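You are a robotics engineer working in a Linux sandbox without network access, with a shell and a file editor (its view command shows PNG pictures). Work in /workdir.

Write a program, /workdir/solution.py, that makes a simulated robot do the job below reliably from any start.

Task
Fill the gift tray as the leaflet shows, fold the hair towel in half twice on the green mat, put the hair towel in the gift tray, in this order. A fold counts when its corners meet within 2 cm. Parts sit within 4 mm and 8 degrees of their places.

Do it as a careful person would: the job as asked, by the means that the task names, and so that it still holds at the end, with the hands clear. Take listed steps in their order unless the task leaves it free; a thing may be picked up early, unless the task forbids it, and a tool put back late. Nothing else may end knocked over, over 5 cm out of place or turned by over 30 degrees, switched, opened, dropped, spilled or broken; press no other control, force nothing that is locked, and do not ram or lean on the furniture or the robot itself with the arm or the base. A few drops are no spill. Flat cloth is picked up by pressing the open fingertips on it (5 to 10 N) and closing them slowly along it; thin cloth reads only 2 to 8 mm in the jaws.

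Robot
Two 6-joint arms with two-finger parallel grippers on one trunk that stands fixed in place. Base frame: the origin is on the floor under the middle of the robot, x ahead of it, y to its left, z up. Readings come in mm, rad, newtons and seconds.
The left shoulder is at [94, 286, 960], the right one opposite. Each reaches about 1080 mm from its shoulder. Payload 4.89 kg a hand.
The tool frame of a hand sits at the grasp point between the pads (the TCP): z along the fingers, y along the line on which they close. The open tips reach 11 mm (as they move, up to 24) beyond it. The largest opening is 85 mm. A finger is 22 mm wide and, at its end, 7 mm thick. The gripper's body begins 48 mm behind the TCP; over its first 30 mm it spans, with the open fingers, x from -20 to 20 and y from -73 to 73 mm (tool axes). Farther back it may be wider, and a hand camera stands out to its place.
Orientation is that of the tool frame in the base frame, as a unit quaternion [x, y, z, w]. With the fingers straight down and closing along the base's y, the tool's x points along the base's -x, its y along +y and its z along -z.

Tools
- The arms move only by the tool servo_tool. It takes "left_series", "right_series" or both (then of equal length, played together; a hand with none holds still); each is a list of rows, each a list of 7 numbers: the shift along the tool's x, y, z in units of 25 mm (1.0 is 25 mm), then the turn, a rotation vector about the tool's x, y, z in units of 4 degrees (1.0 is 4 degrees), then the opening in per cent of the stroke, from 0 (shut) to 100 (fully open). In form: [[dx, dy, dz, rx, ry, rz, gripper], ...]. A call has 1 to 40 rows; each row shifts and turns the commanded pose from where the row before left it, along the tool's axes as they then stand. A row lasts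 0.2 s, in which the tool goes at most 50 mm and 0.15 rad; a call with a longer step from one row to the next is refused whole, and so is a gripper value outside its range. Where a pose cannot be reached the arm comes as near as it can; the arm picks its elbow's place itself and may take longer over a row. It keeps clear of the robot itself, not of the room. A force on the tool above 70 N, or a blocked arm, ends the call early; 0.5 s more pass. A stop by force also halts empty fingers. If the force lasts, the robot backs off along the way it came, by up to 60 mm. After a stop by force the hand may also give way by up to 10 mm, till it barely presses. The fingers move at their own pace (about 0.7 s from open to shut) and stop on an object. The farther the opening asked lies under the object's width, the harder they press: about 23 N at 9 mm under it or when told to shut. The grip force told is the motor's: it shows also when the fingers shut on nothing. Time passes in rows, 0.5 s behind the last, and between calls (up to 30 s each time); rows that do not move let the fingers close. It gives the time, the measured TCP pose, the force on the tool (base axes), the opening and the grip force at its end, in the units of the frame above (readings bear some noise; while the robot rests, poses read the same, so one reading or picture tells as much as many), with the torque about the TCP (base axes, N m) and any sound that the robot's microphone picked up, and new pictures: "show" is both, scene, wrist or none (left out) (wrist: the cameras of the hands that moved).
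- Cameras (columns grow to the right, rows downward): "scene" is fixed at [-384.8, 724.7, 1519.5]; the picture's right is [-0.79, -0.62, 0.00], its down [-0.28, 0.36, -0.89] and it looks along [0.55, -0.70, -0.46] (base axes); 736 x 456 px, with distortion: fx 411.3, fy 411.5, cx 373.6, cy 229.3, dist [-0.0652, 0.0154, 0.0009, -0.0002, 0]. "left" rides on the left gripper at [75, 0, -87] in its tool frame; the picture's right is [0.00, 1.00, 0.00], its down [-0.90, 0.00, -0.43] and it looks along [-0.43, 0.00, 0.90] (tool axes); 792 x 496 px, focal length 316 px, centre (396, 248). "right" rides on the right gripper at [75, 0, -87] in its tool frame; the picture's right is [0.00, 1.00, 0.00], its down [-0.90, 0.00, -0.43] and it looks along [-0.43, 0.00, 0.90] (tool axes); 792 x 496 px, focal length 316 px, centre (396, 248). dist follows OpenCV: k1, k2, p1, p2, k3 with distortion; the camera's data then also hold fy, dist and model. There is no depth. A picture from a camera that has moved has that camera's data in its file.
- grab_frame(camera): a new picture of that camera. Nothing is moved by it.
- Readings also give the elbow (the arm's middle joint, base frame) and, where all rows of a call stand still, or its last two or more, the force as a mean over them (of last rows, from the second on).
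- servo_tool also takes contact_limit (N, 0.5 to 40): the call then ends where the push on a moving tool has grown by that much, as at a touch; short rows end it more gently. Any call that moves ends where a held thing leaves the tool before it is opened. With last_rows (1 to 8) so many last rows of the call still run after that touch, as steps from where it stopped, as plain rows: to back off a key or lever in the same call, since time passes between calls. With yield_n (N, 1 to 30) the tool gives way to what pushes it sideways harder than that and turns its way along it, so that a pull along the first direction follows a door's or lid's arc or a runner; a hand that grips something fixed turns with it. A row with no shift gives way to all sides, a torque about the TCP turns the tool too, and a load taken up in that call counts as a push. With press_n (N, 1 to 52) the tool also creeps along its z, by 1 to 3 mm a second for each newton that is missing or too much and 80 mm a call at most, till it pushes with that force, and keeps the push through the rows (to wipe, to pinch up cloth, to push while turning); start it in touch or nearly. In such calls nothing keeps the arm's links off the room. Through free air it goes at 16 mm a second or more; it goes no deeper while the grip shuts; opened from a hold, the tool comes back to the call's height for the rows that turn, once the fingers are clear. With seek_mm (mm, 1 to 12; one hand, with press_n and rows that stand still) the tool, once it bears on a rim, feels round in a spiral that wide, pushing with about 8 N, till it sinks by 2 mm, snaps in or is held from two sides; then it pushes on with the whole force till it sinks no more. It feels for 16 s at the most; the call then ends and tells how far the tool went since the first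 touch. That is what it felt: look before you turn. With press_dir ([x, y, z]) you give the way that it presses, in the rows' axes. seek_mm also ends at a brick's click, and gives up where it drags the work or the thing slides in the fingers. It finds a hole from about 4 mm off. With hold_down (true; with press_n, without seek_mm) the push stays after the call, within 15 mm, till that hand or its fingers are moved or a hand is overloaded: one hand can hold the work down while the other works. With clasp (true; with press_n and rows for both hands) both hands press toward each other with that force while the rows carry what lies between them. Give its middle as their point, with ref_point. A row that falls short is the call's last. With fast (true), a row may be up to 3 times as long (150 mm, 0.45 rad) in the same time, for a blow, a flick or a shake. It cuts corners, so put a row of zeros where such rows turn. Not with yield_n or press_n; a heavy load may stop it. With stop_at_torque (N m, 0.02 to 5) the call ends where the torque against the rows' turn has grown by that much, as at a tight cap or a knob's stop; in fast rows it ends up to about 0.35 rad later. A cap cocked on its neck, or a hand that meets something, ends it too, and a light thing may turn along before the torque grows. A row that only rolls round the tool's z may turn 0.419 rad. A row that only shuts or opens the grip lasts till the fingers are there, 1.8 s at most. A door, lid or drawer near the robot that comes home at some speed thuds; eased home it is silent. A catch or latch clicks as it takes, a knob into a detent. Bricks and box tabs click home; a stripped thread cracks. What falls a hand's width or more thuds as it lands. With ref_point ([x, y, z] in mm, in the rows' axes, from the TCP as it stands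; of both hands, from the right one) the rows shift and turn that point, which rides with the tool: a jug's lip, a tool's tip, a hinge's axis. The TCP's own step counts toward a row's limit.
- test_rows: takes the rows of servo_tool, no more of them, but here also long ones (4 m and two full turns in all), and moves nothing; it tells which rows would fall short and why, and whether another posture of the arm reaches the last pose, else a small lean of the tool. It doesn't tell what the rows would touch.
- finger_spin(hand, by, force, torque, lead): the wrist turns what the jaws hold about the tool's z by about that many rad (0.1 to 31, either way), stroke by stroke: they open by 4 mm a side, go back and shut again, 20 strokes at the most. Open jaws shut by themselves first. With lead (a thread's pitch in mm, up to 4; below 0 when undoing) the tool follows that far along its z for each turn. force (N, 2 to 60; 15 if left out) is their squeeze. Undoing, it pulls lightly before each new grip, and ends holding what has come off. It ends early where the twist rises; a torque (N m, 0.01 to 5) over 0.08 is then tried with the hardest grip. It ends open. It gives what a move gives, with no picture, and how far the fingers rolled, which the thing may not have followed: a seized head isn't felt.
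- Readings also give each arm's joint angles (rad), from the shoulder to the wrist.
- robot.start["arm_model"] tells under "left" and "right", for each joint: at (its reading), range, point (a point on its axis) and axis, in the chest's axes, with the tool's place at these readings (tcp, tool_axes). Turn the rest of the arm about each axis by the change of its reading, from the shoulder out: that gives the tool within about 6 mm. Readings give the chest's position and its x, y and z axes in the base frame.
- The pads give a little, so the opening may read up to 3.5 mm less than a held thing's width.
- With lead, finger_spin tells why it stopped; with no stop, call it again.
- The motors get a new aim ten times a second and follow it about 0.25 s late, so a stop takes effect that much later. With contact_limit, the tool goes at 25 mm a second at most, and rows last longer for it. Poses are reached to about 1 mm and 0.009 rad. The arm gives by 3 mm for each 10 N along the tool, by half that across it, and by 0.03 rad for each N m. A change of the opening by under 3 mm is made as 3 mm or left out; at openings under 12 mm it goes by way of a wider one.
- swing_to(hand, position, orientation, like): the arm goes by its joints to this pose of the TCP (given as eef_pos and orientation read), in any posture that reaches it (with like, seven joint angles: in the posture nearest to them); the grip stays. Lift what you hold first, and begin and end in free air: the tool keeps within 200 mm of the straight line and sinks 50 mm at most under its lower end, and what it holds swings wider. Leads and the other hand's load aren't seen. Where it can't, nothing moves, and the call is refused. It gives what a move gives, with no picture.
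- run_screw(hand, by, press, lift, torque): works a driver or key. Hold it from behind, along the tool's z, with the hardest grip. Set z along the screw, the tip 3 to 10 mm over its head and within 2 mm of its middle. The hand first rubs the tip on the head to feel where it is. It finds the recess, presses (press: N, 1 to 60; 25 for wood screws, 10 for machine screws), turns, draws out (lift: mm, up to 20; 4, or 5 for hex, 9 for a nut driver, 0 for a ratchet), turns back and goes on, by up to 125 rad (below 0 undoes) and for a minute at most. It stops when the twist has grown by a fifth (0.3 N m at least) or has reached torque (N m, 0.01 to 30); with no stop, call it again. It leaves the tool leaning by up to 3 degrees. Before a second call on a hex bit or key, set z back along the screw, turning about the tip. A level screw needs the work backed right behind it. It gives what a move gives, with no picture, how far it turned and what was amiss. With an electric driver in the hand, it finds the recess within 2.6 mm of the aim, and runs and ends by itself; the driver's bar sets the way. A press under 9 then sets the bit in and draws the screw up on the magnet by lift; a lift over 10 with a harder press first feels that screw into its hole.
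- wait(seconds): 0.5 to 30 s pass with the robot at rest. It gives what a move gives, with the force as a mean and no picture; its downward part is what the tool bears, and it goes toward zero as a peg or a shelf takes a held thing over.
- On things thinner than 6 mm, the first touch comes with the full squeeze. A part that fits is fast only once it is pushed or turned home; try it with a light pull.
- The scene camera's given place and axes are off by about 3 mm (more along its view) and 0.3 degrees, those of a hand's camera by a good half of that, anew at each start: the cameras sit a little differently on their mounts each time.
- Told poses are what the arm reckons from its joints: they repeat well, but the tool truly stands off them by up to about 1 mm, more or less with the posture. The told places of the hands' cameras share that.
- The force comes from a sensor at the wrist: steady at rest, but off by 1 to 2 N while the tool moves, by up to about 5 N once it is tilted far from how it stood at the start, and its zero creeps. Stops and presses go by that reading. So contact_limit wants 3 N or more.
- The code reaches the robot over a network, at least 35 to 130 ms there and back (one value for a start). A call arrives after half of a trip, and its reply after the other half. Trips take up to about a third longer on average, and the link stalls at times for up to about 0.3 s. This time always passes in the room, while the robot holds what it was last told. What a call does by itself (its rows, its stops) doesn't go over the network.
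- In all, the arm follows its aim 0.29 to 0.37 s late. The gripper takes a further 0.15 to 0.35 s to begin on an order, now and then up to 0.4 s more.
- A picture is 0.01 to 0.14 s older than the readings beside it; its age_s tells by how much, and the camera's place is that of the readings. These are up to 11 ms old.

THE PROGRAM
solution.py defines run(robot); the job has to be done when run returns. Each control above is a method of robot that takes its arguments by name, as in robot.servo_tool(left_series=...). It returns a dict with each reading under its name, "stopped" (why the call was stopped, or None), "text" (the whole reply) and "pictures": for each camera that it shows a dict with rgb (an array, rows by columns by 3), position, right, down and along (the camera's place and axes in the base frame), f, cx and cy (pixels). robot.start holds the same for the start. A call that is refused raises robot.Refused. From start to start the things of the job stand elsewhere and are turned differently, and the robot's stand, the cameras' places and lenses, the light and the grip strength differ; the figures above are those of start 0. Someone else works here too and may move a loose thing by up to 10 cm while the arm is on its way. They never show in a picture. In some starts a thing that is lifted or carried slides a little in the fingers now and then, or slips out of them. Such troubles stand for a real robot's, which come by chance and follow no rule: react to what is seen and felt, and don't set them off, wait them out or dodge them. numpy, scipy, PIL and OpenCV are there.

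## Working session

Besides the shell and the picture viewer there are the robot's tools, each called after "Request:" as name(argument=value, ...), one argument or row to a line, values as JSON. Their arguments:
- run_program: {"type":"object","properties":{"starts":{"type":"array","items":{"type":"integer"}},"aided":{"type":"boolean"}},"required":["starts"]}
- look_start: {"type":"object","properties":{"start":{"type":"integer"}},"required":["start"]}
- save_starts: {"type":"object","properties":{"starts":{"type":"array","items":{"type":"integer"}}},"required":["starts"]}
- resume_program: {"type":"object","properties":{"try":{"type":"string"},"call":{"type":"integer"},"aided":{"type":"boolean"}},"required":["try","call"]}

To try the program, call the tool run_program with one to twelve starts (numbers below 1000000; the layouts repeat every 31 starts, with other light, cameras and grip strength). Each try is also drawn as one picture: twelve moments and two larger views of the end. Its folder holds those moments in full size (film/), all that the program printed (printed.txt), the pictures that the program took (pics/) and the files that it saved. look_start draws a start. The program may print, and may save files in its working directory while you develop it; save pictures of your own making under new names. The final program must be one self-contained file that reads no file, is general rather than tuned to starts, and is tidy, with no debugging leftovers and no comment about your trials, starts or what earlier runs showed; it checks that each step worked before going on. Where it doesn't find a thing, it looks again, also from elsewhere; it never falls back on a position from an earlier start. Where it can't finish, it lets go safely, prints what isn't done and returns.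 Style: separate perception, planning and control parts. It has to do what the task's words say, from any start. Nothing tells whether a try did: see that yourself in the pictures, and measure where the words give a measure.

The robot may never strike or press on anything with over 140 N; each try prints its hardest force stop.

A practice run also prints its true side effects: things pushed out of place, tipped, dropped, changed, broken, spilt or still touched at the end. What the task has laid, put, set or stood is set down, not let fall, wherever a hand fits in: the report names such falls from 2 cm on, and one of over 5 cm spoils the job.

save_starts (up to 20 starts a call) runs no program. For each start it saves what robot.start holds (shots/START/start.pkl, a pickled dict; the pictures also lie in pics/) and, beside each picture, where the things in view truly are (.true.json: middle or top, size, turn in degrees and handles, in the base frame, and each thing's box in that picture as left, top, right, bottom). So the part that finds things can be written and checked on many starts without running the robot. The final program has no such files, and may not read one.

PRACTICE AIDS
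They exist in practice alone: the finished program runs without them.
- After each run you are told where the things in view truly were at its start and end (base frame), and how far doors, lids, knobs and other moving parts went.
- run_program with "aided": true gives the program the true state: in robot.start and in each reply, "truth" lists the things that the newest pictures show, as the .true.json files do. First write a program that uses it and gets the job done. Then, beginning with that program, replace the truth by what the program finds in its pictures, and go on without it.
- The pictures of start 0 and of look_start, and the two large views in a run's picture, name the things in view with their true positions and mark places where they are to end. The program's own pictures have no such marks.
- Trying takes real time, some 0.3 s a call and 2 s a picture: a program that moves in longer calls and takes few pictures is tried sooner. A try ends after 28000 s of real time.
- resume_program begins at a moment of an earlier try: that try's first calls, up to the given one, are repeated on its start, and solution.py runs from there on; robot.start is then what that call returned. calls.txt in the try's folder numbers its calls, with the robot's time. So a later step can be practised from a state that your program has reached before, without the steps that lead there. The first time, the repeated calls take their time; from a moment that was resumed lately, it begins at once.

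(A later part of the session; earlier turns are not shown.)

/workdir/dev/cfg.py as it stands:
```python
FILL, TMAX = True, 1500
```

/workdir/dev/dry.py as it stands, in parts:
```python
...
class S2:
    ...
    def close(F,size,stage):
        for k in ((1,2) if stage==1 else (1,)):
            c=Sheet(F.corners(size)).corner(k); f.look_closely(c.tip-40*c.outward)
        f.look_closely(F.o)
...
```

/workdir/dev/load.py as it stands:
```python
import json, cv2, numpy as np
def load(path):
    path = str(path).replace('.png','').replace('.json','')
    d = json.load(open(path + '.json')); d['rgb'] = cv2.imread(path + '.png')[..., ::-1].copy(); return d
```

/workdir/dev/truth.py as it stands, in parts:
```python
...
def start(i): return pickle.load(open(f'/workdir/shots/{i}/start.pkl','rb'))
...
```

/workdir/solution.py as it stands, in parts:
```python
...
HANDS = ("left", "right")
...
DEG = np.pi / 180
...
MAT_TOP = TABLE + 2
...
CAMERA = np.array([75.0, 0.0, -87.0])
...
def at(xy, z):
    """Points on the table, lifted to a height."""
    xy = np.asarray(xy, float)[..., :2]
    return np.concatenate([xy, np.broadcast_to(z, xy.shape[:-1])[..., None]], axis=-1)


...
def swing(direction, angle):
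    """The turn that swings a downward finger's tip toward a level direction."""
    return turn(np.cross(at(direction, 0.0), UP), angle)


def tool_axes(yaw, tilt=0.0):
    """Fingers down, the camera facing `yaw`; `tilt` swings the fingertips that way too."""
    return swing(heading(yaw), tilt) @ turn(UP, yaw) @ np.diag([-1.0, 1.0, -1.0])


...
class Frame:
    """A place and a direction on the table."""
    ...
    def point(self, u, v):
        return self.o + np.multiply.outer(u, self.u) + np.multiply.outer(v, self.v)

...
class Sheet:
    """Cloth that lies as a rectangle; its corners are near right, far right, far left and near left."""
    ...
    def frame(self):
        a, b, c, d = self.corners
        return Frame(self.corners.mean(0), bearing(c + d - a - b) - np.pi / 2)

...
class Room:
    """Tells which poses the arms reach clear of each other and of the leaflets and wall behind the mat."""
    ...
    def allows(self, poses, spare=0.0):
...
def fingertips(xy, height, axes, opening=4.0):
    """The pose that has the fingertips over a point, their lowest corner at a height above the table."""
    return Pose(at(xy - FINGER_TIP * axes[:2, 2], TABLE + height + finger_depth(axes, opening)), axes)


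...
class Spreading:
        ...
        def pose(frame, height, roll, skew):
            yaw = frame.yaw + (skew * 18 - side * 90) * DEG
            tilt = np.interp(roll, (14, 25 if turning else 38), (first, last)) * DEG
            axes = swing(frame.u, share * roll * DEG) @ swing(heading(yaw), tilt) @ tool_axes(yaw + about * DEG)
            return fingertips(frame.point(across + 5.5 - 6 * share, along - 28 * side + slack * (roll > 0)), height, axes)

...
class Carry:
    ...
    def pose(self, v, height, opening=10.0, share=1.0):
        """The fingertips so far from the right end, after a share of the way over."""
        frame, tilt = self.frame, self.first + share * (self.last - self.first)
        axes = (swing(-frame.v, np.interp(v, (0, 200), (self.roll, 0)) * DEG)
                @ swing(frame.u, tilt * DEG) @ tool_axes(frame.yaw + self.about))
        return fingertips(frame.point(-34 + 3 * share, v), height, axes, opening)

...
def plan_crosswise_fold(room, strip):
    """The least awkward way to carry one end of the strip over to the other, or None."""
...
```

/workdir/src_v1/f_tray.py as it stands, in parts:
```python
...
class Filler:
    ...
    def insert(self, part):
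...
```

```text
 e0,0#0 e6,0#1  f2 ['l', 0, 0, 24, 0] [7.7]; w0.5 w1.0 w1.6 pulled 12t296 a0.28 (8,6,436,0) [146,144,212,225] S15 [[-12,18],[-5,12],[-4,5],[-4,20]]
 e0,13#2 tow l0,0,35  spine l [8.0];t334 a0.28 (8,6,382,0) [147,139,209,226] S17 [[-9,16],[-8,7],[-7,3],[-5,20]]
 e0,16#3 REJECT  MISS l 1.0 [1.0];  fetch [11.5];t386 a0.31 (5,53,203,0) 
  open-1 [(0,32),(3,100)] [6.6, 10.1];  half 157 [6.3, 8.8];t440 a0.30  
  MISS l 1.0 [1.0];  MISS r 2.4 [3.5, 2.4];nip  open+1 [(0,30),(3,70)] [3.1, 3.8];  half 169 [3.1, 3.5];t508 a0.54  
  open-1 [(1,32),(3,106)] [4.5, 8.8];  half 193 [3.8, 8.8];t556 a0.77  
  open+1 [(0,31),(3,30)] [6.3, 7.3];  half 166 [4.5, 6.3];t606 a1.02 (3,9,652,-1800) [278,278,418,404] [[1,-1],[-5,-3],[-2,0],[2,-2]]
 F1 (-48,-25,0,(1.0,8,8,0),(1.0,8,8,0))  f1 [3.8, 5.6];t646 a0.53 (5,12,605,-872) [144,140,419,427] [[-13,8],[-5,3],[-2,-3],[-3,-8]]
 e0,0#4 e8,0#5  f2 ['l', 0, 0, 24, 0] [8.4]; w0.0 w0.0 w0.0 w0.0 w0.0 w0.0 w0.0 w0.0 w0.0 w0.0 w0.0Trying again: the stripe did not come up over the fold
t715 a0.49 (7,40,131,-431) 
  MISS l 1.8 [1.8]; STOP step:1717>open_out:1805>take:1762>pinch:1384 stopped in row 9 (left hand): the held thing left the tool; the comman {'l': ([690, 228, 774], [0.0, -0.0, 2.0]), 'r': ([793, -112, 774], [1.0, -1.0, 1.0])}
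  MISS l 3.1 [3.1];  MISS r 0.0 [8.4];nip  open+1 [(0,106),(2,20)] [8.4, 3.8];  half 174 [8.0, 3.8];t806 a0.70  
  open-1 [(1,30),(2,30)] [7.3, 8.4];  half 175 [6.6, 7.3];t854 a0.68  
  open+1 [(0,29),(3,32)] [4.5, 8.0];  half 166 [3.8, 3.8];t898 a1.02 (4,10,643,-1831) [277,277,419,402] [[0,-1],[-4,-4],[-4,1],[2,-4]]
 F1 (-48,-26,0,(1.0,8,8,0),(1.0,8,8,0))  f1 [6.6, 4.5];t938 a0.53 (4,11,569,-923) [144,140,420,427] [[-12,8],[-5,3],[-5,-5],[-3,-8]]
 e0,0#6 e6,0#7  f2 ['l', 0, 0, 24, 0] [8.8]; w0.0 w0.7 w1.6 pulled 12t990 a0.28 (6,6,-450,0) [149,145,210,216] S13 [[-17,8],[-9,3],[-7,-1],[-5,12]]
 e0,10#8 tow l0,0,35  spine l [8.4];t1027 a0.27 (7,10,-346,0) [152,131,203,217] S16 [[-13,11],[-11,2],[-7,-1],[-4,15]]
 e0,14#9Done.

start 916: the program ran to its end; ended at 1528 s after 560 calls; force stops 0; side effects: none; picture: runs/056_start916/film.png
truly, at the start (base frame, mm): mini shampoo middle [328.0, -40.0, 782.0], turned 164.0 degrees; mini conditioner middle [441.0, -79.0, 782.0], turned 117.0 degrees; mini shower gel middle [508.0, -54.0, 782.0], turned 59.0 degrees; wrapped soap middle [574.0, -64.0, 760.0], turned -1.0 degrees; hair towel middle [955.0, 61.0, 763.0], its own corners [[966.0, 45.0, 745.0], [1069.0, 152.0, 746.0], [835.0, 145.0, 745.0], [810.0, -13.0, 745.0]], 34% lying open; green mat top [855.0, 75.0, 742.0], turned 0.0 degrees; gift tray top [465.0, 164.0, 745.0], turned -90.0 degrees; gift leaflet middle [760.0, 409.0, 873.0], turned -4.0 degrees; gift tray middle [465.0, 130.0, 757.0], turned -90.0 degrees
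truly, at the end (base frame, mm): mini shampoo middle [367.0, 33.0, 787.0], turned 164.0 degrees; mini conditioner middle [425.0, 32.0, 787.0], turned 117.0 degrees; mini shower gel middle [484.0, 33.0, 787.0], turned 56.0 degrees; wrapped soap middle [554.0, 33.0, 765.0], turned -90.0 degrees; hair towel middle [813.0, 164.0, 748.0], its own corners [[1012.0, 226.0, 745.0], [1022.0, 236.0, 754.0], [610.0, 223.0, 752.0], [602.0, 217.0, 746.0]], 52% lying open; green mat top [855.0, 75.0, 742.0], turned 0.0 degrees; gift tray top [465.0, 164.0, 745.0], turned -90.0 degrees; gift leaflet middle [759.0, 411.0, 873.0], turned -3.0 degrees; gift tray middle [465.0, 130.0, 757.0], turned -90.0 degrees
truly, parts that move: red mailer left inner wall turns from 90 (shut) to 0 (open) degrees: -0 at the start, -0 to -0 on the way, -0 at the end; red mailer left wall top turns from 90 (shut) to 0 (open) degrees: -0 at the start, -0 to -0 on the way, -0 at the end; red mailer left outer wall turns from 90 (shut) to 0 (open) degrees: -0 at the start, -0 to -0 on the way, -0 at the end; red mailer left back ear turns from 90 (shut) to 0 (open) degrees: 0 at the start, 0 to 0 on the way, 0 at the end; red mailer left front ear turns from 90 (shut) to 0 (open) degrees: -0 at the start, -0 to -0 on the way, -0 at the end; red mailer left lid wing turns from 90 (shut) to 0 (open) degrees: 0 at the start, 0 to 0 on the way, 0 at the end
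 ([666, -77, 769], [-0.0, 1.0, 2.0])}
  MISS r 4.3 [7.3, 4.3];nip  open+1 [(2,54),(1,38)] [7.3, 4.3];  half 173 [6.9, 4.0];t677 a0.31 (20,33,-79,431) 
  open-1 [(3,15),(0,29)] [4.0, 4.0];  half 177 [4.0, 4.0];t721 a0.24 (10,47,-152,-148) 
nip  open+1 [(2,31),(1,18)] [3.6, 3.6];  half 172 [3.6, 3.6];t764 a0.36  
  open-1 [(3,75),(1,40)] [6.3, 7.3];  half 192 [5.9, 6.9];t815 a0.55  
  open+1 [(2,33),(0,32)] [4.0, 4.0];  half 193 [4.0, 4.0];t861 a0.57  
 STOP step:1717>open_out:1805>take:1762>pinch:1384 stopped in row 9 (left hand): the held thing left the tool; the comman {'l': ([713, 163, 771], [0.0, 0.0, 3.0]), 'r': ([900, -88, 771], [0.0, 1.0, 1.0])}
  MISS l 2.6 [2.6];  MISS r 2.6 [3.6, 2.6];nip  open-1 [(3,31),(0,49)] [3.6, 3.6];  half 161 [3.3, 3.6];t934 a0.93 (6,20,-112,117) [277,272,389,373] [[7,4],[3,-24],[-1,2],[-6,0]]
  open+1 [(2,36),(1,54)] [4.3, 4.0];  half 151 [4.3, 4.0];t979 a0.96 (4,11,0,267) [275,272,402,388] [[4,-13],[0,-10],[1,5],[0,0]]
 F1 (81,16,89,(0.4,-8,-32,180),(1.0,8,8,0))  f1 [4.0, 5.6];t1028 a0.53 (7,9,646,-962) [140,141,421,428] [[-9,10],[-2,1],[-7,-4],[-3,-15]]
 e0,0#0 e9,0#1  f2 ['l', 0, 0, 34, 0] [8.9]; w0.0 w0.0 w0.0 w0.0 w0.0 w0.0 w0.0 w0.0 w0.0 w0.0 w0.0Trying again: the stripe did not come up over the fold
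t1093 a0.51 (4,25,164,-800) 
  MISS l 0.0 [];  MISS l 0.0 [];  MISS r 2.0 [7.3, 2.0];nip  open-1 [(2,30),(1,95)] [7.3, 3.3];  half 174 [6.3, 2.6];t1189 a0.41  
  open+1 [(2,113),(0,54)] [7.3, 9.6];  half 169 [6.3, 9.2];t1236 a0.47 (6,9,35,158) [104,142,400,417] [[-98,-5],[-73,-1],[-117,-9],[-140,-10]]
  open-1 [(2,31),(0,40)] [8.9, 7.9];  half 165 [7.6, 7.3];t1285 a0.49 (17,23,0,542) [121,136,388,415] [[-108,46],[-108,10],[-134,-16],[-112,-11]]
 STOP step:1717>open_out:1805>take:1762>pinch:1384 stopped in row 8 (left hand): the held thing left the tool; the comman {'l': ([794, 271, 772], [-0.0, 0.0, 3.0]), 'r': ([780, -89, 772], [1.0, -0.0, 2.0])}
  MISS l 5.0 [5.0];  MISS r 0.0 [];nip  open+1 [(2,108),(0,98)] [7.6];Trying again: the towel slipped from the fingers
t1369 a0.41 (14,32,0,-557) 
  open-1 [(1,39),(2,32)] [4.3, 6.3];  half 158 [2.6, 5.3];t1416 a0.97 (4,13,672,-1344) [272,269,388,411] [[-1,2],[3,-4],[5,2],[4,3]]
 F1 (81,24,89,(0.4,-8,-32,180),(1.0,8,8,0))  f1 [3.6, 5.3];t1466 a0.52 (6,14,-364,357) [139,137,419,431] [[-10,12],[-1,1],[-7,-2],[-3,-16]]
 e0,0#2 e12,0#3  f2 ['l', 0, 0, 34, 0] [7.3]; w0.0 w0.0 w0.0 w0.6 w0.9 w0.5 w0.0 w0.0 w0.0 w0.0 w0.0Trying again: the stripe did not come up over the fold
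TIME UP

start 919: the program ran to its end; ended at 366 s after 157 calls; force stops 0; side effects: none; picture: runs/056_start919/film.png
truly, at the start (base frame, mm): mini shampoo middle [406.0, -67.0, 782.0], turned 59.0 degrees; mini conditioner middle [504.0, -160.0, 782.0], turned -127.0 degrees; mini shower gel middle [465.0, -96.0, 782.0], turned -148.0 degrees; wrapped soap middle [433.0, -138.0, 760.0], turned 39.0 degrees; hair towel middle [829.0, -282.0, 761.0], its own corners [[833.0, -297.0, 745.0], [980.0, -239.0, 747.0], [751.0, -161.0, 745.0], [660.0, -291.0, 745.0]], 36% lying open; green mat top [799.0, -269.0, 742.0], turned -45.0 degrees; gift tray top [586.0, 70.0, 745.0], turned -135.0 degrees; gift tray middle [562.0, 46.0, 757.0], turned -135.0 degrees
truly, at the end (base frame, mm): mini shampoo middle [424.0, 47.0, 787.0], turned 59.0 degrees; mini conditioner middle [466.0, 5.0, 787.0], turned -127.0 degrees; mini shower gel middle [506.0, -36.0, 787.0], turned -147.0 degrees; wrapped soap middle [557.0, -87.0, 765.0], turned 45.0 degrees; hair towel middle [578.0, 84.0, 757.0], its own corners [[690.0, 63.0, 748.0], [698.0, 58.0, 755.0], [696.0, 55.0, 760.0], [690.0, 61.0, 766.0]], 26% lying open; green mat top [799.0, -269.0, 742.0], turned -45.0 degrees; gift tray top [586.0, 70.0, 745.0], turned -135.0 degrees
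truly, parts that move: red mailer left inner wall turns from 90 (shut) to 0 (open) degrees: -0 at the start, -0 to -0 on the way, -0 at the end; red mailer left wall top turns from 90 (shut) to 0 (open) degrees: -0 at the start, -0 to -0 on the way, -0 at the end; red mailer left back ear turns from 90 (shut) to 0 (open) degrees: 0 at the start, 0 to 0 on the way, 0 at the end; red mailer left lid wing turns from 90 (shut) to 0 (open) degrees: 0 at the start, 0 to 0 on the way, 0 at the end; red mailer left outer wall turns from 90 (shut) to 0 (open) degrees: -0 at the start, -0 to -0 on the way, -0 at the end; red mailer left front ear turns from 90 (shut) to 0 (open) degrees: -0 at the start, -0 to -0 on the way, -0 at the end; red mailer lid turns from 90 (shut) to 0 (open) degrees: -0 at the start, -0 to -0 on the way, -0 at the end; red mailer back wall turns from 90 (shut) to 0 (open) degrees: -0 at the start, -0 to -0 on the way, -0 at the end
 sham [0.7, -0.3] cond [0.5, -0.1] show [0.3, 0.3] soap [0.0, -0.6]t123 a0.36  
  open+1 [(3,30),(1,33)] [4.4, 2.9];  half 192 [4.0, 2.4];t174 a0.54  
  open-1 [(3,30),(0,33)] [6.4, 6.4];  half 166 [4.4, 4.0];t227 a0.98 (4,14,-717,1804) [266,273,400,416] [[1,-2],[0,-1],[-2,0],[-2,-1]]
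 F1 (-9,-1,0,(1.0,8,8,0),(1.0,0,0,0))  f1 [4.0, 5.5];t268 a0.52 (5,16,-376,817) [142,138,417,426] [[-10,8],[-3,3],[-5,-1],[-4,-8]]
 e0,0#0 e6,0#1  f2 ['r', 0, 0, 12, 0] [8.8]; w2.5 pulled 3t308 a0.27 (11,8,398,0) [143,145,206,220] S11 [[-9,10],[-2,6],[-7,4],[-7,14]]
 e0,8#2 tow l0,0,35  spine l [8.8];t348 a0.27 (6,5,437,0) [145,138,208,219] S10 [[-8,13],[-5,4],[-9,3],[-9,11]]
 e0,5#3Done.

start 927: the program ran to its end; ended at 407 s after 175 calls; force stops 0; side effects: none; picture: runs/056_start927/film.png
truly, at the start (base frame, mm): mini shampoo middle [688.0, 602.0, 782.0], turned -22.0 degrees; mini conditioner middle [694.0, 545.0, 782.0], turned -84.0 degrees; mini shower gel middle [698.0, 449.0, 782.0], turned -9.0 degrees; wrapped soap middle [680.0, 381.0, 760.0], turned -148.0 degrees; hair towel middle [825.0, -13.0, 765.0], its own corners [[812.0, -43.0, 745.0], [932.0, -116.0, 749.0], [907.0, 42.0, 745.0], [717.0, 118.0, 747.0]], 31% lying open; green mat top [825.0, 95.0, 742.0], turned -90.0 degrees; gift tray top [914.0, 485.0, 745.0], turned 180.0 degrees
truly, at the end (base frame, mm): mini shampoo middle [786.0, 582.0, 787.0], turned -22.0 degrees; mini conditioner middle [786.0, 524.0, 787.0], turned -84.0 degrees; mini shower gel middle [786.0, 466.0, 787.0], turned -9.0 degrees; wrapped soap middle [786.0, 395.0, 765.0], turned 180.0 degrees; hair towel middle [926.0, 496.0, 757.0], its own corners [[993.0, 409.0, 748.0], [999.0, 399.0, 748.0], [1001.0, 397.0, 759.0], [1000.0, 411.0, 765.0]], 26% lying open; green mat top [825.0, 95.0, 742.0], turned -90.0 degrees; gift tray top [917.0, 484.0, 745.0], turned 180.0 degrees; red mailer front wall middle [705.0, -485.0, 741.0], turned to 0.0 degrees (shut 90.0, open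 0.0); red mailer left front ear middle [706.0, -378.0, 741.0], turned to -0.0 degrees (shut 90.0, open 0.0); red mailer right front ear middle [706.0, -593.0, 741.0], turned to -0.0 degrees (shut 90.0, open 0.0)
truly, parts that move: red mailer front wall turns from 90 (shut) to 0 (open) degrees: 0 at the start, 0 to 0 on the way, 0 at the end; red mailer left front ear turns from 90 (shut) to 0 (open) degrees: -0 at the start, -0 to -0 on the way, -0 at the end; red mailer right front ear turns from 90 (shut) to 0 (open) degrees: -0 at the start, -0 to -0 on the way, -0 at the end; red mailer left inner wall turns from 90 (shut) to 0 (open) degrees: -0 at the start, -0 to -0 on the way, -0 at the end; red mailer left wall top turns from 90 (shut) to 0 (open) degrees: -0 at the start, -0 to -0 on the way, -0 at the end; red mailer left back ear turns from 90 (shut) to 0 (open) degrees: 0 at the start, 0 to 0 on the way, 0 at the end; red mailer left lid wing turns from 90 (shut) to 0 (open) degrees: 0 at the start, 0 to 0 on the way, 0 at the end; red mailer left outer wall turns from 90 (shut) to 0 (open) degrees: -0 at the start, -0 to -0 on the way, -0 at the end
 sham [1.5, -0.3] cond [0.7, -0.2] show [1.4, -0.2] soap [0.9, 0.9]t123 a0.33  
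  open-1 [(3,34),(1,25)] [6.0, 4.3];  half 191 [4.0, 3.6];t173 a0.57  
  open+1 [(2,28),(1,26)] [4.0, 7.9];  half 166 [4.0, 4.3];t218 a0.91  
  open-1 [(3,35),(0,31)] [5.5, 6.5];  half 166 [4.0, 4.0];t268 a1.00 (3,10,-630,1738) [271,284,393,420] [[-3,2],[-5,2],[-5,-2],[5,1]]
 F1 (-95,-27,0,(1.0,8,8,0),(1.0,8,8,0))  f1 [5.5, 5.2];t310 a0.52 (5,14,-322,867) [140,140,422,426] [[-14,15],[-7,4],[-9,0],[-6,-9]]
 e0,0#0 e8,0#1  f2 ['l', 0, 0, 12, 0] [8.4]; w2.8 pulled 2t350 a0.27 (12,8,413,0) [143,145,209,218] S15 [[-17,14],[-9,5],[-9,2],[-9,11]]
 e0,8#2 tow l0,10,35  spine l [8.4];t386 a0.28 (10,7,345,0) [153,136,209,224] S14 [[-24,19],[-18,8],[-17,6],[-17,20]]
 e0,12#3Done.
```

```bash
cd /workdir
ls runs/056_start916 runs/056_start916/pics | head -20; ls runs/056_start916/pics | wc -l; head -c 2500 runs/056_start916/printed.txt; cat dev/crop.py; cat dev/t_f2.py | head -30
```

```text
runs/056_start916:
calls.txt
close.pkl
film
film.png
pics
printed.txt
solution.py

runs/056_start916/pics:
000_left.json
000_left.png
000_right.json
000_right.png
000_scene.json
000_scene.png
002_left.json
002_left.png
003_right.json
003_right.png
190
 STOCK cond None sham [0.8, -0.2] STOCK cond None cond [0.8, -0.5] show [0.5, -0.2] STOP persist:1460>put_in:1530>set_down:1575>move:1296 stopped in row 10 (left hand): the held thing left the tool; the comma {'l': ([567, -38, 838], [0.0, -0.0, 0.0]), 'r': ([480, -460, 1080], [-0.0, 0.0, -0.0])}
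Trying again: stopped in row 10 (left hand): the held thing left the tool; the commanded pose is now the measured one
 fallen 0.79 0 [-179.0, -105.0] near 3 ([1, 0, 2], 0)
 soap [0.4, 1.5]t182 a0.34  
  slide l [-146.   35.] 0 [];t197 a0.53  
  open-1 [(0,77),(3,31)] [8.9, 4.0];  half 178 [7.9, 4.0];t246 a0.60  
  open+1 [(0,67),(2,32)] [7.9, 5.6];  half 192 [7.6, 5.6];t296 a0.61  
  MISS r 0.0 [3.6];nip  open-1 [(0,53),(3,31)] [3.6, 3.6];  half 174 [3.3, 3.3];t350 a0.93 (5,46,522,-1549) 
  open+1 [(1,28),(2,39)] [5.3, 4.0];  half 172 [5.3, 4.0];t399 a1.00 (2,8,633,-1805) [273,267,413,402] [[1,-3],[2,-6],[2,0],[1,1]]
 F1 (81,31,92,(0.4,-8,-32,180),(1.0,8,8,0))  f1 [5.9, 4.3];t445 a0.52 (14,9,-286,-235) [138,142,415,432] [[-14,-5],[3,16],[-12,-5],[-4,-27]]
 REJECT  slide l [-24. -71.] 0 [];t461 a0.50 (10,34,-265,813) 
 STOP step:1717>open_out:1805>take:1762>pinch:1384 stopped in row 8 (left hand): the held thing left the tool; the comman {'l': ([647, 189, 773], [-0.0, 1.0, 4.0]), 'r': ([968, 57, 772], [1.0, 2.0, 1.0])}
  MISS l 5.3 [5.3];  MISS l 2.3 [2.3];nip  open+1 [(3,17),(0,115)] [7.6, 4.0];  half 174 [7.3, 4.0];t536 a0.43 (12,32,-51,-672) 
  open-1 [(3,12),(1,29)] [5.0, 5.3];  half 176 [4.3, 5.3];t583 a0.46  
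  MISS l 0.0 []; STOP step:1717>open_out:1805>take:1762>pinch:1384 stopped in row 9 (left hand): the held thing left the tool; the comman {'l': ([744, 227, 774], [-0.0, -0.0, 4.0]), 'r': ([666, -77, 770], [0.0, 0.0, 1.0])}
  MISS l 1.7 [1.7]; STOP step:1717>open_out:1805>take:1762>pinch:1384 stopped in row 8 (right hand): the held thing left the tool; the comma {'l': ([744, 226, 773], [-0.0, 0.0, 3.0]), 'r': ([666, -77, 770], [-0.0, 0.0, 2.0])}
  MISS r 5.6 [7.6, 5.6]; STOP step:1717>open_out:1805>take:1762>pinch:1384 stopped in row 9 (right hand): the held thing left the tool; the comma {'l': ([744, 226, 774], [-0.0, -0.0, 2.0]), 'r': ([666, -77, 769], [-0.0, 1.0, 2.0])}
  MISS r 4.3 [7.3, 4.3];nip  open+1 [(2,54),(1,38)] [7.3, 4.3];  half 173 [6.9, 4.0];t677 a0.31 (20,33,-79,431) 
  open-1 [(3,15),(0,29)] [4.0, 4.0];  half 177 [4.0, 4.0];t721 a0.24 (10,47,-152,-148) 
nip  open+1 [(2,31),(1,18)] [3.6, 3.6];  half 172 [3.6, 3.6];t764 a0.36  
  open-1 [(3,import sys,cv2; sys.path.insert(0,'/workdir/dev'); from mont import mont
cols,scale=int(sys.argv[1]),float(sys.argv[2]); x0,y0,x1,y1=map(int,sys.argv[3].split(',')); fs=sys.argv[4:]
mont([cv2.imread(f)[y0:y1,x0:x1] for f in fs],'/workdir/view/a.png',cols,scale,[f.replace('/pics/','/').replace('.png','').replace('runs/','').replace('start','')[-20:] for f in fs])
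import sys,pickle,glob; sys.path.insert(0,'dev')
exec(open('solution.py').read())
for run,k in (('053_start809',0),('053_start809',5),('053_start823',0),('053_start823',2),('052_start778',0)):
    st,pics,c,err,gains,R,mat,tray,corners=pickle.load(open(f'runs/{run}/close.pkl','rb'))[k]
    room=Room(pickle.load(open(f"shots/{int(run[-3:])%31}/start.pkl",'rb'))); room.mat=Frame(**mat); room.tray=Frame(**tray); room.filled=True
    S=Sheet(corners); p=plan_crosswise_fold(room,S)
    print(run,k,room.mat.local(corners).round().tolist(),room.mat.local(room.tray.o).round(),p and (p.hand,p.first,p.last,p.roll,p.about))
    if p is None:
        left,right=corners[2],corners[1]; frame=Frame(right,bearing(left-right)-np.pi/2)
        for h in HANDS:
          for about in (0,np.pi):
            c=Carry(h,frame,length(left-right),about,0,0,34); print('  ',h,about,room.has_footing(c.grip),room.tray.local(c.grip.p).round(),[note_why(room,{h:q},4)[:40] for q in [c.grip,*c.arc(),*c.hop(43),*c.away()] if not room.allows({h:q},4)][:3])
```

```bash
cd /workdir; ls runs/056_start916/pics/*.png | xargs -n1 basename | tr '\n' ' '; echo; ls runs/056_start913/pics/*.png | xargs -n1 basename | tr '\n' ' '; cat dev/t_run.py
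```

```text
000_left.png 000_right.png 000_scene.png 002_left.png 003_right.png 006_left.png 008_left.png 009_right.png 012_left.png 015_left.png 018_left.png 020_left.png 022_left.png 025_left.png 036_left.png 039_left.png 041_left.png 044_left.png 046_left.png 048_left.png 051_left.png 062_left.png 065_left.png 067_left.png 069_left.png 080_left.png 083_left.png 085_left.png 087_left.png 098_left.png 100_left.png 103_right.png 105_right.png 107_right.png 110_left.png 112_left.png 114_left.png 125_left.png 127_left.png 130_left.png 132_left.png 135_left.png 137_left.png 144_left.png 146_left.png 164_left.png 181_left.png 203_left.png 219_left.png 233_left.png 240_left.png 266_left.png 282_left.png 319_left.png 334_left.png 349_left.png 364_left.png 379_left.png 405_left.png 407_left.png 422_left.png 434_left.png 436_left.png 439_left.png 444_left.png 446_left.png 448_left.png 450_left.png 452_left.png 454_left.png 456_left.png 458_left.png 460_left.png 462_left.png 464_left.png 473_left.png 503_left.png 518_left.png 533_left.png 560_left.png 575_left.png 587_left.png 589_left.png 591_left.png 596_left.png 598_left.png 601_left.png 603_left.png 605_left.png 607_left.png 609_left.png 611_left.png 613_left.png 615_left.png 617_left.png 
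000_left.png 000_right.png 000_scene.png 002_left.png 003_right.png 006_left.png 008_left.png 011_left.png 013_left.png 015_left.png 018_left.png 029_left.png 032_left.png 034_left.png 036_left.png 047_left.png 050_left.png 052_left.png 054_left.png 066_left.png 068_left.png 071_left.png 073_left.png 084_left.png 087_left.png 089_left.png 092_left.png 094_left.png 113_left.png 131_left.png 146_left.png 148_right.png 151_left.png 156_left.png 159_left.png 161_left.png 169_left.png 171_right.png 174_left.png 187_left.png 189_left.png 206_left.png 222_left.png 224_left.png 250_left.png 266_left.png 282_left.png 295_left.png 297_right.png 299_left.png 304_left.png 306_left.png 309_left.png 311_left.png 313_left.png 315_left.png 317_left.png 319_left.png 321_left.png 323_left.png 325_left.png 334_left.png 365_left.png 367_left.png 382_left.png 397_left.png 410_left.png 412_right.png 414_left.png 419_left.png 421_left.png 423_left.png 432_left.png 434_right.png 436_left.png 449_left.png 451_left.png 453_left.png """top views with detection for the inspections of runs: t_run.py [-s scale] [-c cols] RUN[:first[:last]] ..."""
import sys,glob,re; sys.path.insert(0,'dev')
exec(open('solution.py').read()); note=lambda *a,**k:None
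from load import load; from truth import things; from mont import mont
def draw(v,M,C,size=(480,640),step=1.6,away=None):
    P=v.plan(M,size,MAT_TOP+5,step); im=np.clip(P.rgb*P.seen[...,None],0,255).astype(np.uint8)[::-1,::-1,::-1].copy()
    px=lambda p:((np.array(size[::-1])/2-M.local(p)[...,::-1])/step).round().astype(np.int32)
    if not C.found: return im
    cv2.polylines(im,[px(C.outline)],True,(0,0,255),1)
    for c in C.tips():
        for e in c.edges: cv2.line(im,tuple(px(c.tip)),tuple(px(c.tip+30*e)),(255,0,0),2)
        cv2.putText(im,str(round(c.angle/DEG)),tuple(px(c.tip+14*c.outward)-[8,-4]),0,0.4,(255,255,255),1)
    S=C.sheet(M.u)
    for k,(a,b) in enumerate(corner_pairs(C,M,[],[])[:1]): cv2.line(im,tuple(px(a.tip)),tuple(px(b.tip)),(255,0,255),1); cv2.putText(im,f'{C.stripe_between(a.tip,b.tip):.2f} {length(a.tip-b.tip):.0f}',(200,16),0,0.5,(255,255,255),1)
    if S: cv2.polylines(im,[px(S.corners)],True,(0,255,0),1)
    return im
def matof(s):
    m=things(s%31).get('green mat') or dict(top=[855,175],yaw=0); return Frame(np.array(m['top'][:2],float),m['yaw']*DEG+np.pi/2)
def looks(run):
    r=glob.glob(f'runs/{run}')[0]; M=matof(int(r.split('start')[1])); W=plan_place(M); out=[]
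    for f in sorted(glob.glob(r+'/pics/*[tl].json')):
        d=load(f)
        if d['position'][2]>TABLE+420 and d['position'][2]<TABLE+530 and abs(wrap(bearing(d['right'])-W.yaw-np.pi/2))<.1 and int(f.split('/')[-1][:3])>9: out.append((f,d))
    return M,W,out
if __name__=='__main__':
    a=sys.argv[1:]; o=dict(s=1.0,c=4)
    while a[0][0]=='-': o[a[0][1]]=float(a[1]); a=a[2:]
    ims=[];L=[]
    for spec in a:
        run,*rng=spec.split(':'); M,W,out=looks(run)
        for f,d in out[slice(*(int(x) if x else None for x in rng+['']))] if rng else out:
            v=View(d,0,0,white_balance(View(d,0),M)); C=Cloth([v],M,M.moved(55,390)); ims.append(draw(v,W if M.local(C.centre)[1]<250 else M.moved(55,390),C)); L.append(run[-3:]+' '+f.split('/')[-1][:3])
    mont(ims,'view/a.png',int(o['c']),o['s'],L)
```

```bash
cd /workdir; rm -f view/a.png; P=runs/056_start916/pics; Q=runs/056_start913/pics; python3 dev/crop.py 4 0.5 0,0,792,496 $P/{444,452,464,473,596,603,607,617}_left.png $Q/{304,315,325,334}_left.png
```

```text
(no output)
```

View /workdir/view/a.png

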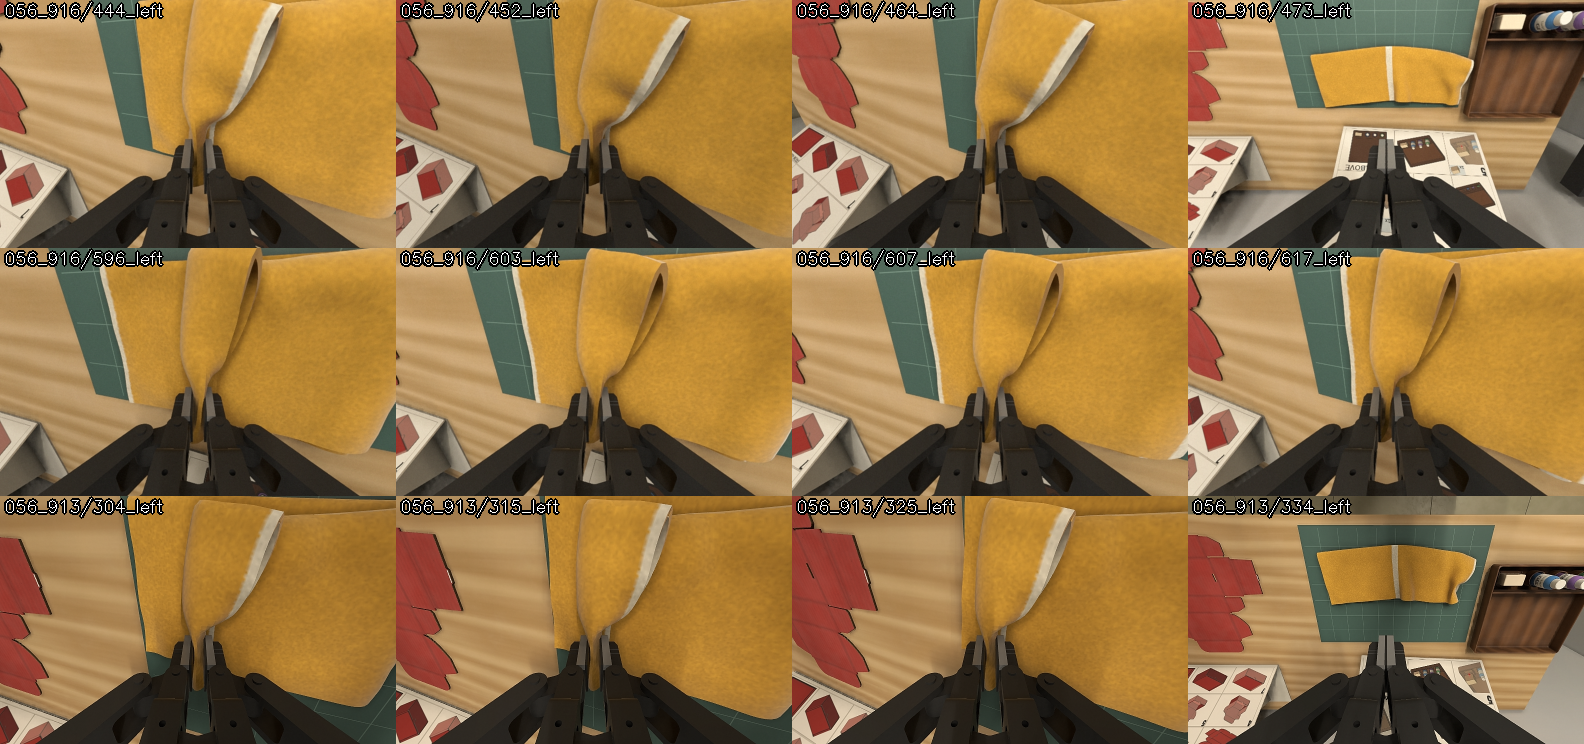

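```bash
cd /workdir; cat > dev/t_fov.py <<'E'
import sys,pickle,glob; sys.path.insert(0,'dev')
exec(open('solution.py').read())
AX=np.array([[0,1,0],[-.9,0,-.43],[-.43,0,.9]])
def visible(c,p,pose):
    pts=at(c.frame.point(np.arange(-72,1,4),np.full(19,213-(p-P0)/2)),MAT_TOP+14)
    ray=((pts-pose.p)@pose.R-CAMERA)@AX.T; px=316*ray[:,:2]/ray[:,2:]
    return int(((abs(px[:,0])<390)&(abs(px[:,1])<244)).sum()*4)
P0=10
for run,k in (('056_start916',0),('056_start916',2),('056_start902',0),('056_start913',0),('056_start904',0),('056_start927',0),('056_start919',0),('056_start907',0),('056_start906',0)):
    st,pics,c,err,gains,R,mat,tray,corners=pickle.load(open(f'runs/{run}/close.pkl','rb'))[k]
    room=Room(pickle.load(open(f"shots/{int(run[-3:])%31}/start.pkl",'rb'))); room.mat=Frame(**mat); room.tray=Frame(**tray); room.filled=True
    S=Sheet(corners); p=plan_crosswise_fold(room,S)
    print(run,p.hand,p.first,p.last,p.roll,p.about,'vis',[visible(p,q,p.pose(104-q,34)) for q in range(0,77,12)])
    for h in HANDS:
      for last in (0,12):
        out=[]
        for v in (104,80,60,45,28,0,-8):
            for r in range(0,45,3):
                axes=swing(-p.frame.v,r*DEG)@swing(p.frame.u,last*DEG)@tool_axes(p.frame.yaw)
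                qs=[fingertips(p.frame.point(-31,v+dv),hh,axes,10) for dv,hh in ((0,34),(19,78),(42,95))]
                if all(room.allows({h:q},4) for q in qs): out.append(f'{r}:{visible(p,104-v,qs[0])}'); break
            else: out.append('-')
        print('    ',h,last,out)
E
python3 dev/t_fov.py
```

```text
056_start916 left 0 0 34 0 vis [76, 72, 48, 28, 4, 0, 0]
     left 0 ['0:76', '6:76', '9:72', '12:40', '18:0', '24:0', '27:0']
     left 12 ['3:76', '9:76', '15:48', '18:28', '21:4', '30:0', '33:0']
     right 0 ['-', '-', '-', '-', '-', '-', '-']
     right 12 ['-', '-', '-', '-', '-', '-', '-']
056_start916 left 0 0 34 0 vis [76, 72, 48, 28, 4, 0, 0]
     left 0 ['0:76', '6:76', '9:72', '12:40', '18:0', '24:0', '27:0']
     left 12 ['3:76', '9:76', '12:56', '18:28', '21:4', '30:0', '30:0']
     right 0 ['-', '-', '-', '-', '-', '-', '-']
     right 12 ['-', '-', '-', '-', '-', '-', '-']
056_start902 left 0 0 24 0 vis [76, 76, 72, 52, 32, 12, 0]
     left 0 ['0:76', '3:76', '6:76', '9:56', '12:20', '21:0', '21:0']
     left 12 ['0:76', '3:76', '9:64', '12:44', '15:20', '24:0', '24:0']
     right 0 ['-', '-', '-', '-', '-', '-', '-']
     right 12 ['-', '-', '-', '-', '-', '-', '-']
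056_start913 left 0 0 24 0 vis [76, 76, 72, 52, 32, 12, 0]
     left 0 ['0:76', '0:76', '0:76', '3:76', '6:52', '12:0', '15:0']
     left 12 ['0:76', '0:76', '0:76', '0:76', '0:68', '0:52', '3:32']
     right 0 ['0:76', '0:76', '0:76', '0:76', '0:76', '0:60', '0:52']
     right 12 ['0:76', '0:76', '0:76', '0:76', '0:68', '0:52', '0:44']
056_start904 left 0 0 34 0 vis [76, 72, 48, 28, 4, 0, 0]
     left 0 ['0:76', '3:76', '6:76', '9:56', '15:8', '21:0', '21:0']
     left 12 ['0:76', '0:76', '0:76', '0:76', '0:68', '6:28', '6:24']
     right 0 ['0:76', '0:76', '0:76', '0:76', '0:76', '0:60', '0:52']
     right 12 ['0:76', '0:76', '0:76', '0:76', '0:68', '0:52', '0:44']
056_start927 left 0 0 12 0 vis [76, 76, 76, 76, 68, 52, 36]
     left 0 ['0:76', '0:76', '0:76', '0:76', '0:76', '3:40', '3:32']
     left 12 ['0:76', '0:76', '0:76', '0:76', '0:68', '0:52', '0:44']
     right 0 ['0:76', '0:76', '0:76', '0:76', '0:76', '0:60', '0:52']
     right 12 ['0:76', '0:76', '0:76', '0:76', '0:68', '0:52', '0:44']
056_start919 right 0 0 12 0 vis [76, 76, 76, 76, 68, 52, 36]
     left 0 ['-', '-', '-', '-', '-', '-', '-']
     left 12 ['-', '-', '-', '-', '-', '-', '-']
     right 0 ['0:76', '0:76', '0:76', '0:76', '0:76', '0:60', '3:32']
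     right 12 ['0:76', '0:76', '0:76', '0:76', '0:68', '0:52', '0:44']
056_start907 right 12 12 0 0 vis [76, 76, 76, 76, 76, 76, 72]
     left 0 ['18:76', '24:36', '27:0', '30:0', '36:0', '-', '-']
     left 12 ['3:76', '9:76', '12:56', '18:28', '21:4', '30:0', '33:0']
     right 0 ['0:76', '0:76', '0:76', '0:76', '0:76', '0:60', '0:52']
     right 12 ['0:76', '0:76', '0:76', '0:76', '0:68', '0:52', '0:44']
056_start906 right 0 0 0 0 vis [76, 76, 76, 76, 76, 76, 76]
     left 0 ['-', '-', '-', '-', '-', '-', '-']
     left 12 ['27:56', '33:24', '42:0', '-', '-', '-', '-']
     right 0 ['0:76', '0:76', '0:76', '0:76', '0:76', '0:60', '0:52']
     right 12 ['0:76', '0:76', '0:76', '0:76', '0:68', '0:52', '0:44']
```

```bash
cd /workdir; cat dev/load.py; cat dev/t_sliver.py | head -30; head -20 runs/056_start907/calls.txt | cut -c1-200; cat runs/056_start907/pics/*_right.json | head -c 900; ls runs | tail -50 | tr '\n' ' '
```

```text
import json, cv2, numpy as np
def load(path):
    path = str(path).replace('.png','').replace('.json','')
    d = json.load(open(path + '.json')); d['rgb'] = cv2.imread(path + '.png')[..., ::-1].copy(); return d
import sys,glob,re; sys.path.insert(0,'dev')
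exec(open('solution.py').read()); note=lambda *a,**k:None
from load import load; from mont import mont
M=Frame(np.array([775.,-155]),0.); ims=[]; L=[]
def items():
    for run,ks in (('041',(0,1,3,4,7,8,9,11)),('042',(0,1,2,3,4,6,7,9,10))):
        for k in ks:
            r=f'runs/{run}_start{31*k}'; t=open(r+'/printed.txt').read()
            m=re.search(r'(?:held|rel) (\[\[.*?\]\]) z .* at (\[.*?\])',t); d=re.search(r'(?:done|swept) (\[\[.*?\]\])',t)
            c0=np.array(eval(m[2]),float); q=np.array(eval(d[1]),float); h=np.array(eval(m[1]),float)
            p=[p for p in map(load,sorted(glob.glob(r+'/pics/*right.json'))) if p['position'][2]<TABLE+170][-1]; g=white_balance(View(load(r+'/pics/000_right.json'),85),M)
            yield f'{run}.{k} {q[1,1]+12:.0f}',View(p,9,0,g),Frame(c0+[max(h[0,0],0)+2,min(h[0,1],0)-2],0.)
for name,v,F in items():
    P=v.plan(F.moved(-60,205),(130,70),MAT_TOP+18,0.5); ims.append(np.clip(P.rgb*P.seen[...,None],0,255).astype(np.uint8)[::-1,::-1,::-1].copy()); L.append(name)
    print(name,round(stripe_showing(v,F),2))
mont(ims,'view/a.png',9,1.15,L)
print()
for name,v,F in items():
    P=v.plan(F.moved(-40,205),(44,90),MAT_TOP+18,0.4); C=Colours(P.rgb); T=P.seen&C.terry(); d=ndimage.distance_transform_edt(~T)*P.step
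    red=np.median(P.rgb[...,0][T]); out=[]
    for lo in (0.5,0.6,0.7):
        x=np.clip((P.rgb[...,2]/red-lo)/(0.85-lo),0,1)*(d<10)*(C.red>-0.1); out.append(np.median(x.sum(1))*P.step)
    pk=np.median((P.rgb[...,2]*(d<10)*(C.red>-0.1)).max(1))/red
    lum=np.median((P.rgb[...,1]*(d<10)*(C.red>-0.1)).max(1))/np.median(P.rgb[...,1][T])
    print(name,np.round(out,2),round(pk,2),round(lum,2),round(red), round(np.median(P.rgb[...,2][P.seen&C.mat()])/red,2))
1 1.9 s servo_tool
2 2.1 s grab_frame
3 2.2 s grab_frame
4 5.9 s servo_tool
5 6.0 s grab_frame
6 10.3 s servo_tool
7 10.4 s grab_frame
8 15.8 s servo_tool
9 15.9 s grab_frame
10 17.3 s servo_tool
11 17.4 s grab_frame
12 18.9 s servo_tool
13 19.1 s grab_frame
14 20.5 s servo_tool
15 20.6 s grab_frame
16 21.6 s servo_tool
17 23.9 s servo_tool
18 31.3 s servo_tool
19 34.0 s servo_tool
20 37.8 s servo_tool
{"position": [483.6, -27.3, 1166.7], "right": [-0.0003, 1.0, -0.0002], "down": [0.9028, 0.0004, 0.4302], "along": [0.4302, -0.0001, -0.9028], "f": 315.8, "cx": 396.0, "cy": 248.0, "age_s": 0.018}{"position": [467.1, -27.0, 1249.3], "right": [-0.0007, 1.0, -0.0021], "down": [0.7964, 0.0019, 0.6048], "along": [0.6048, -0.0013, -0.7964], "f": 315.8, "cx": 396.0, "cy": 248.0, "age_s": 0.045}{"position": [667.8, -190.1, 1189.1], "right": [-0.9347, -0.3554, -0.0016], "down": [-0.3223, 0.8456, 0.4254], "along": [-0.1498, 0.3982, -0.905], "f": 315.8, "cx": 396.0, "cy": 248.0, "age_s": 0.03}{"position": [668.2, -191.2, 1189.6], "right": [0.9344, 0.3561, 0.0001], "down": [0.3218, -0.8446, 0.4281], "along": [0.1526, -0.3999, -0.9037], "f": 315.8, "cx": 396.0, "cy": 248.0, "age_s": 0.022}{"position": [692.2, -9.7, 1189.1], "right": [-0.0258, 0.9997, -0.0027], "down": [0.9022, 0.0245, 0.4305], "along050_start747 050_start748 050_start749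 050_start751 050_start752 050_start753 050_start756 050_start758 050_start761 050_start764 050_start772 051_start775 052_start776 052_start778 052_start779 052_start780 052_start782 052_start783 052_start784 052_start787 052_start789 052_start792 052_start795 052_start803 053_start784 053_start789 053_start809 053_start811 053_start813 053_start816 053_start819 053_start823 053_start825 053_start826 053_start829 053_start835 054_start813 055_start829 056_start835 056_start902 056_start903 056_start904 056_start906 056_start907 056_start908 056_start911 056_start913 056_start916 056_start919 056_start927 
```

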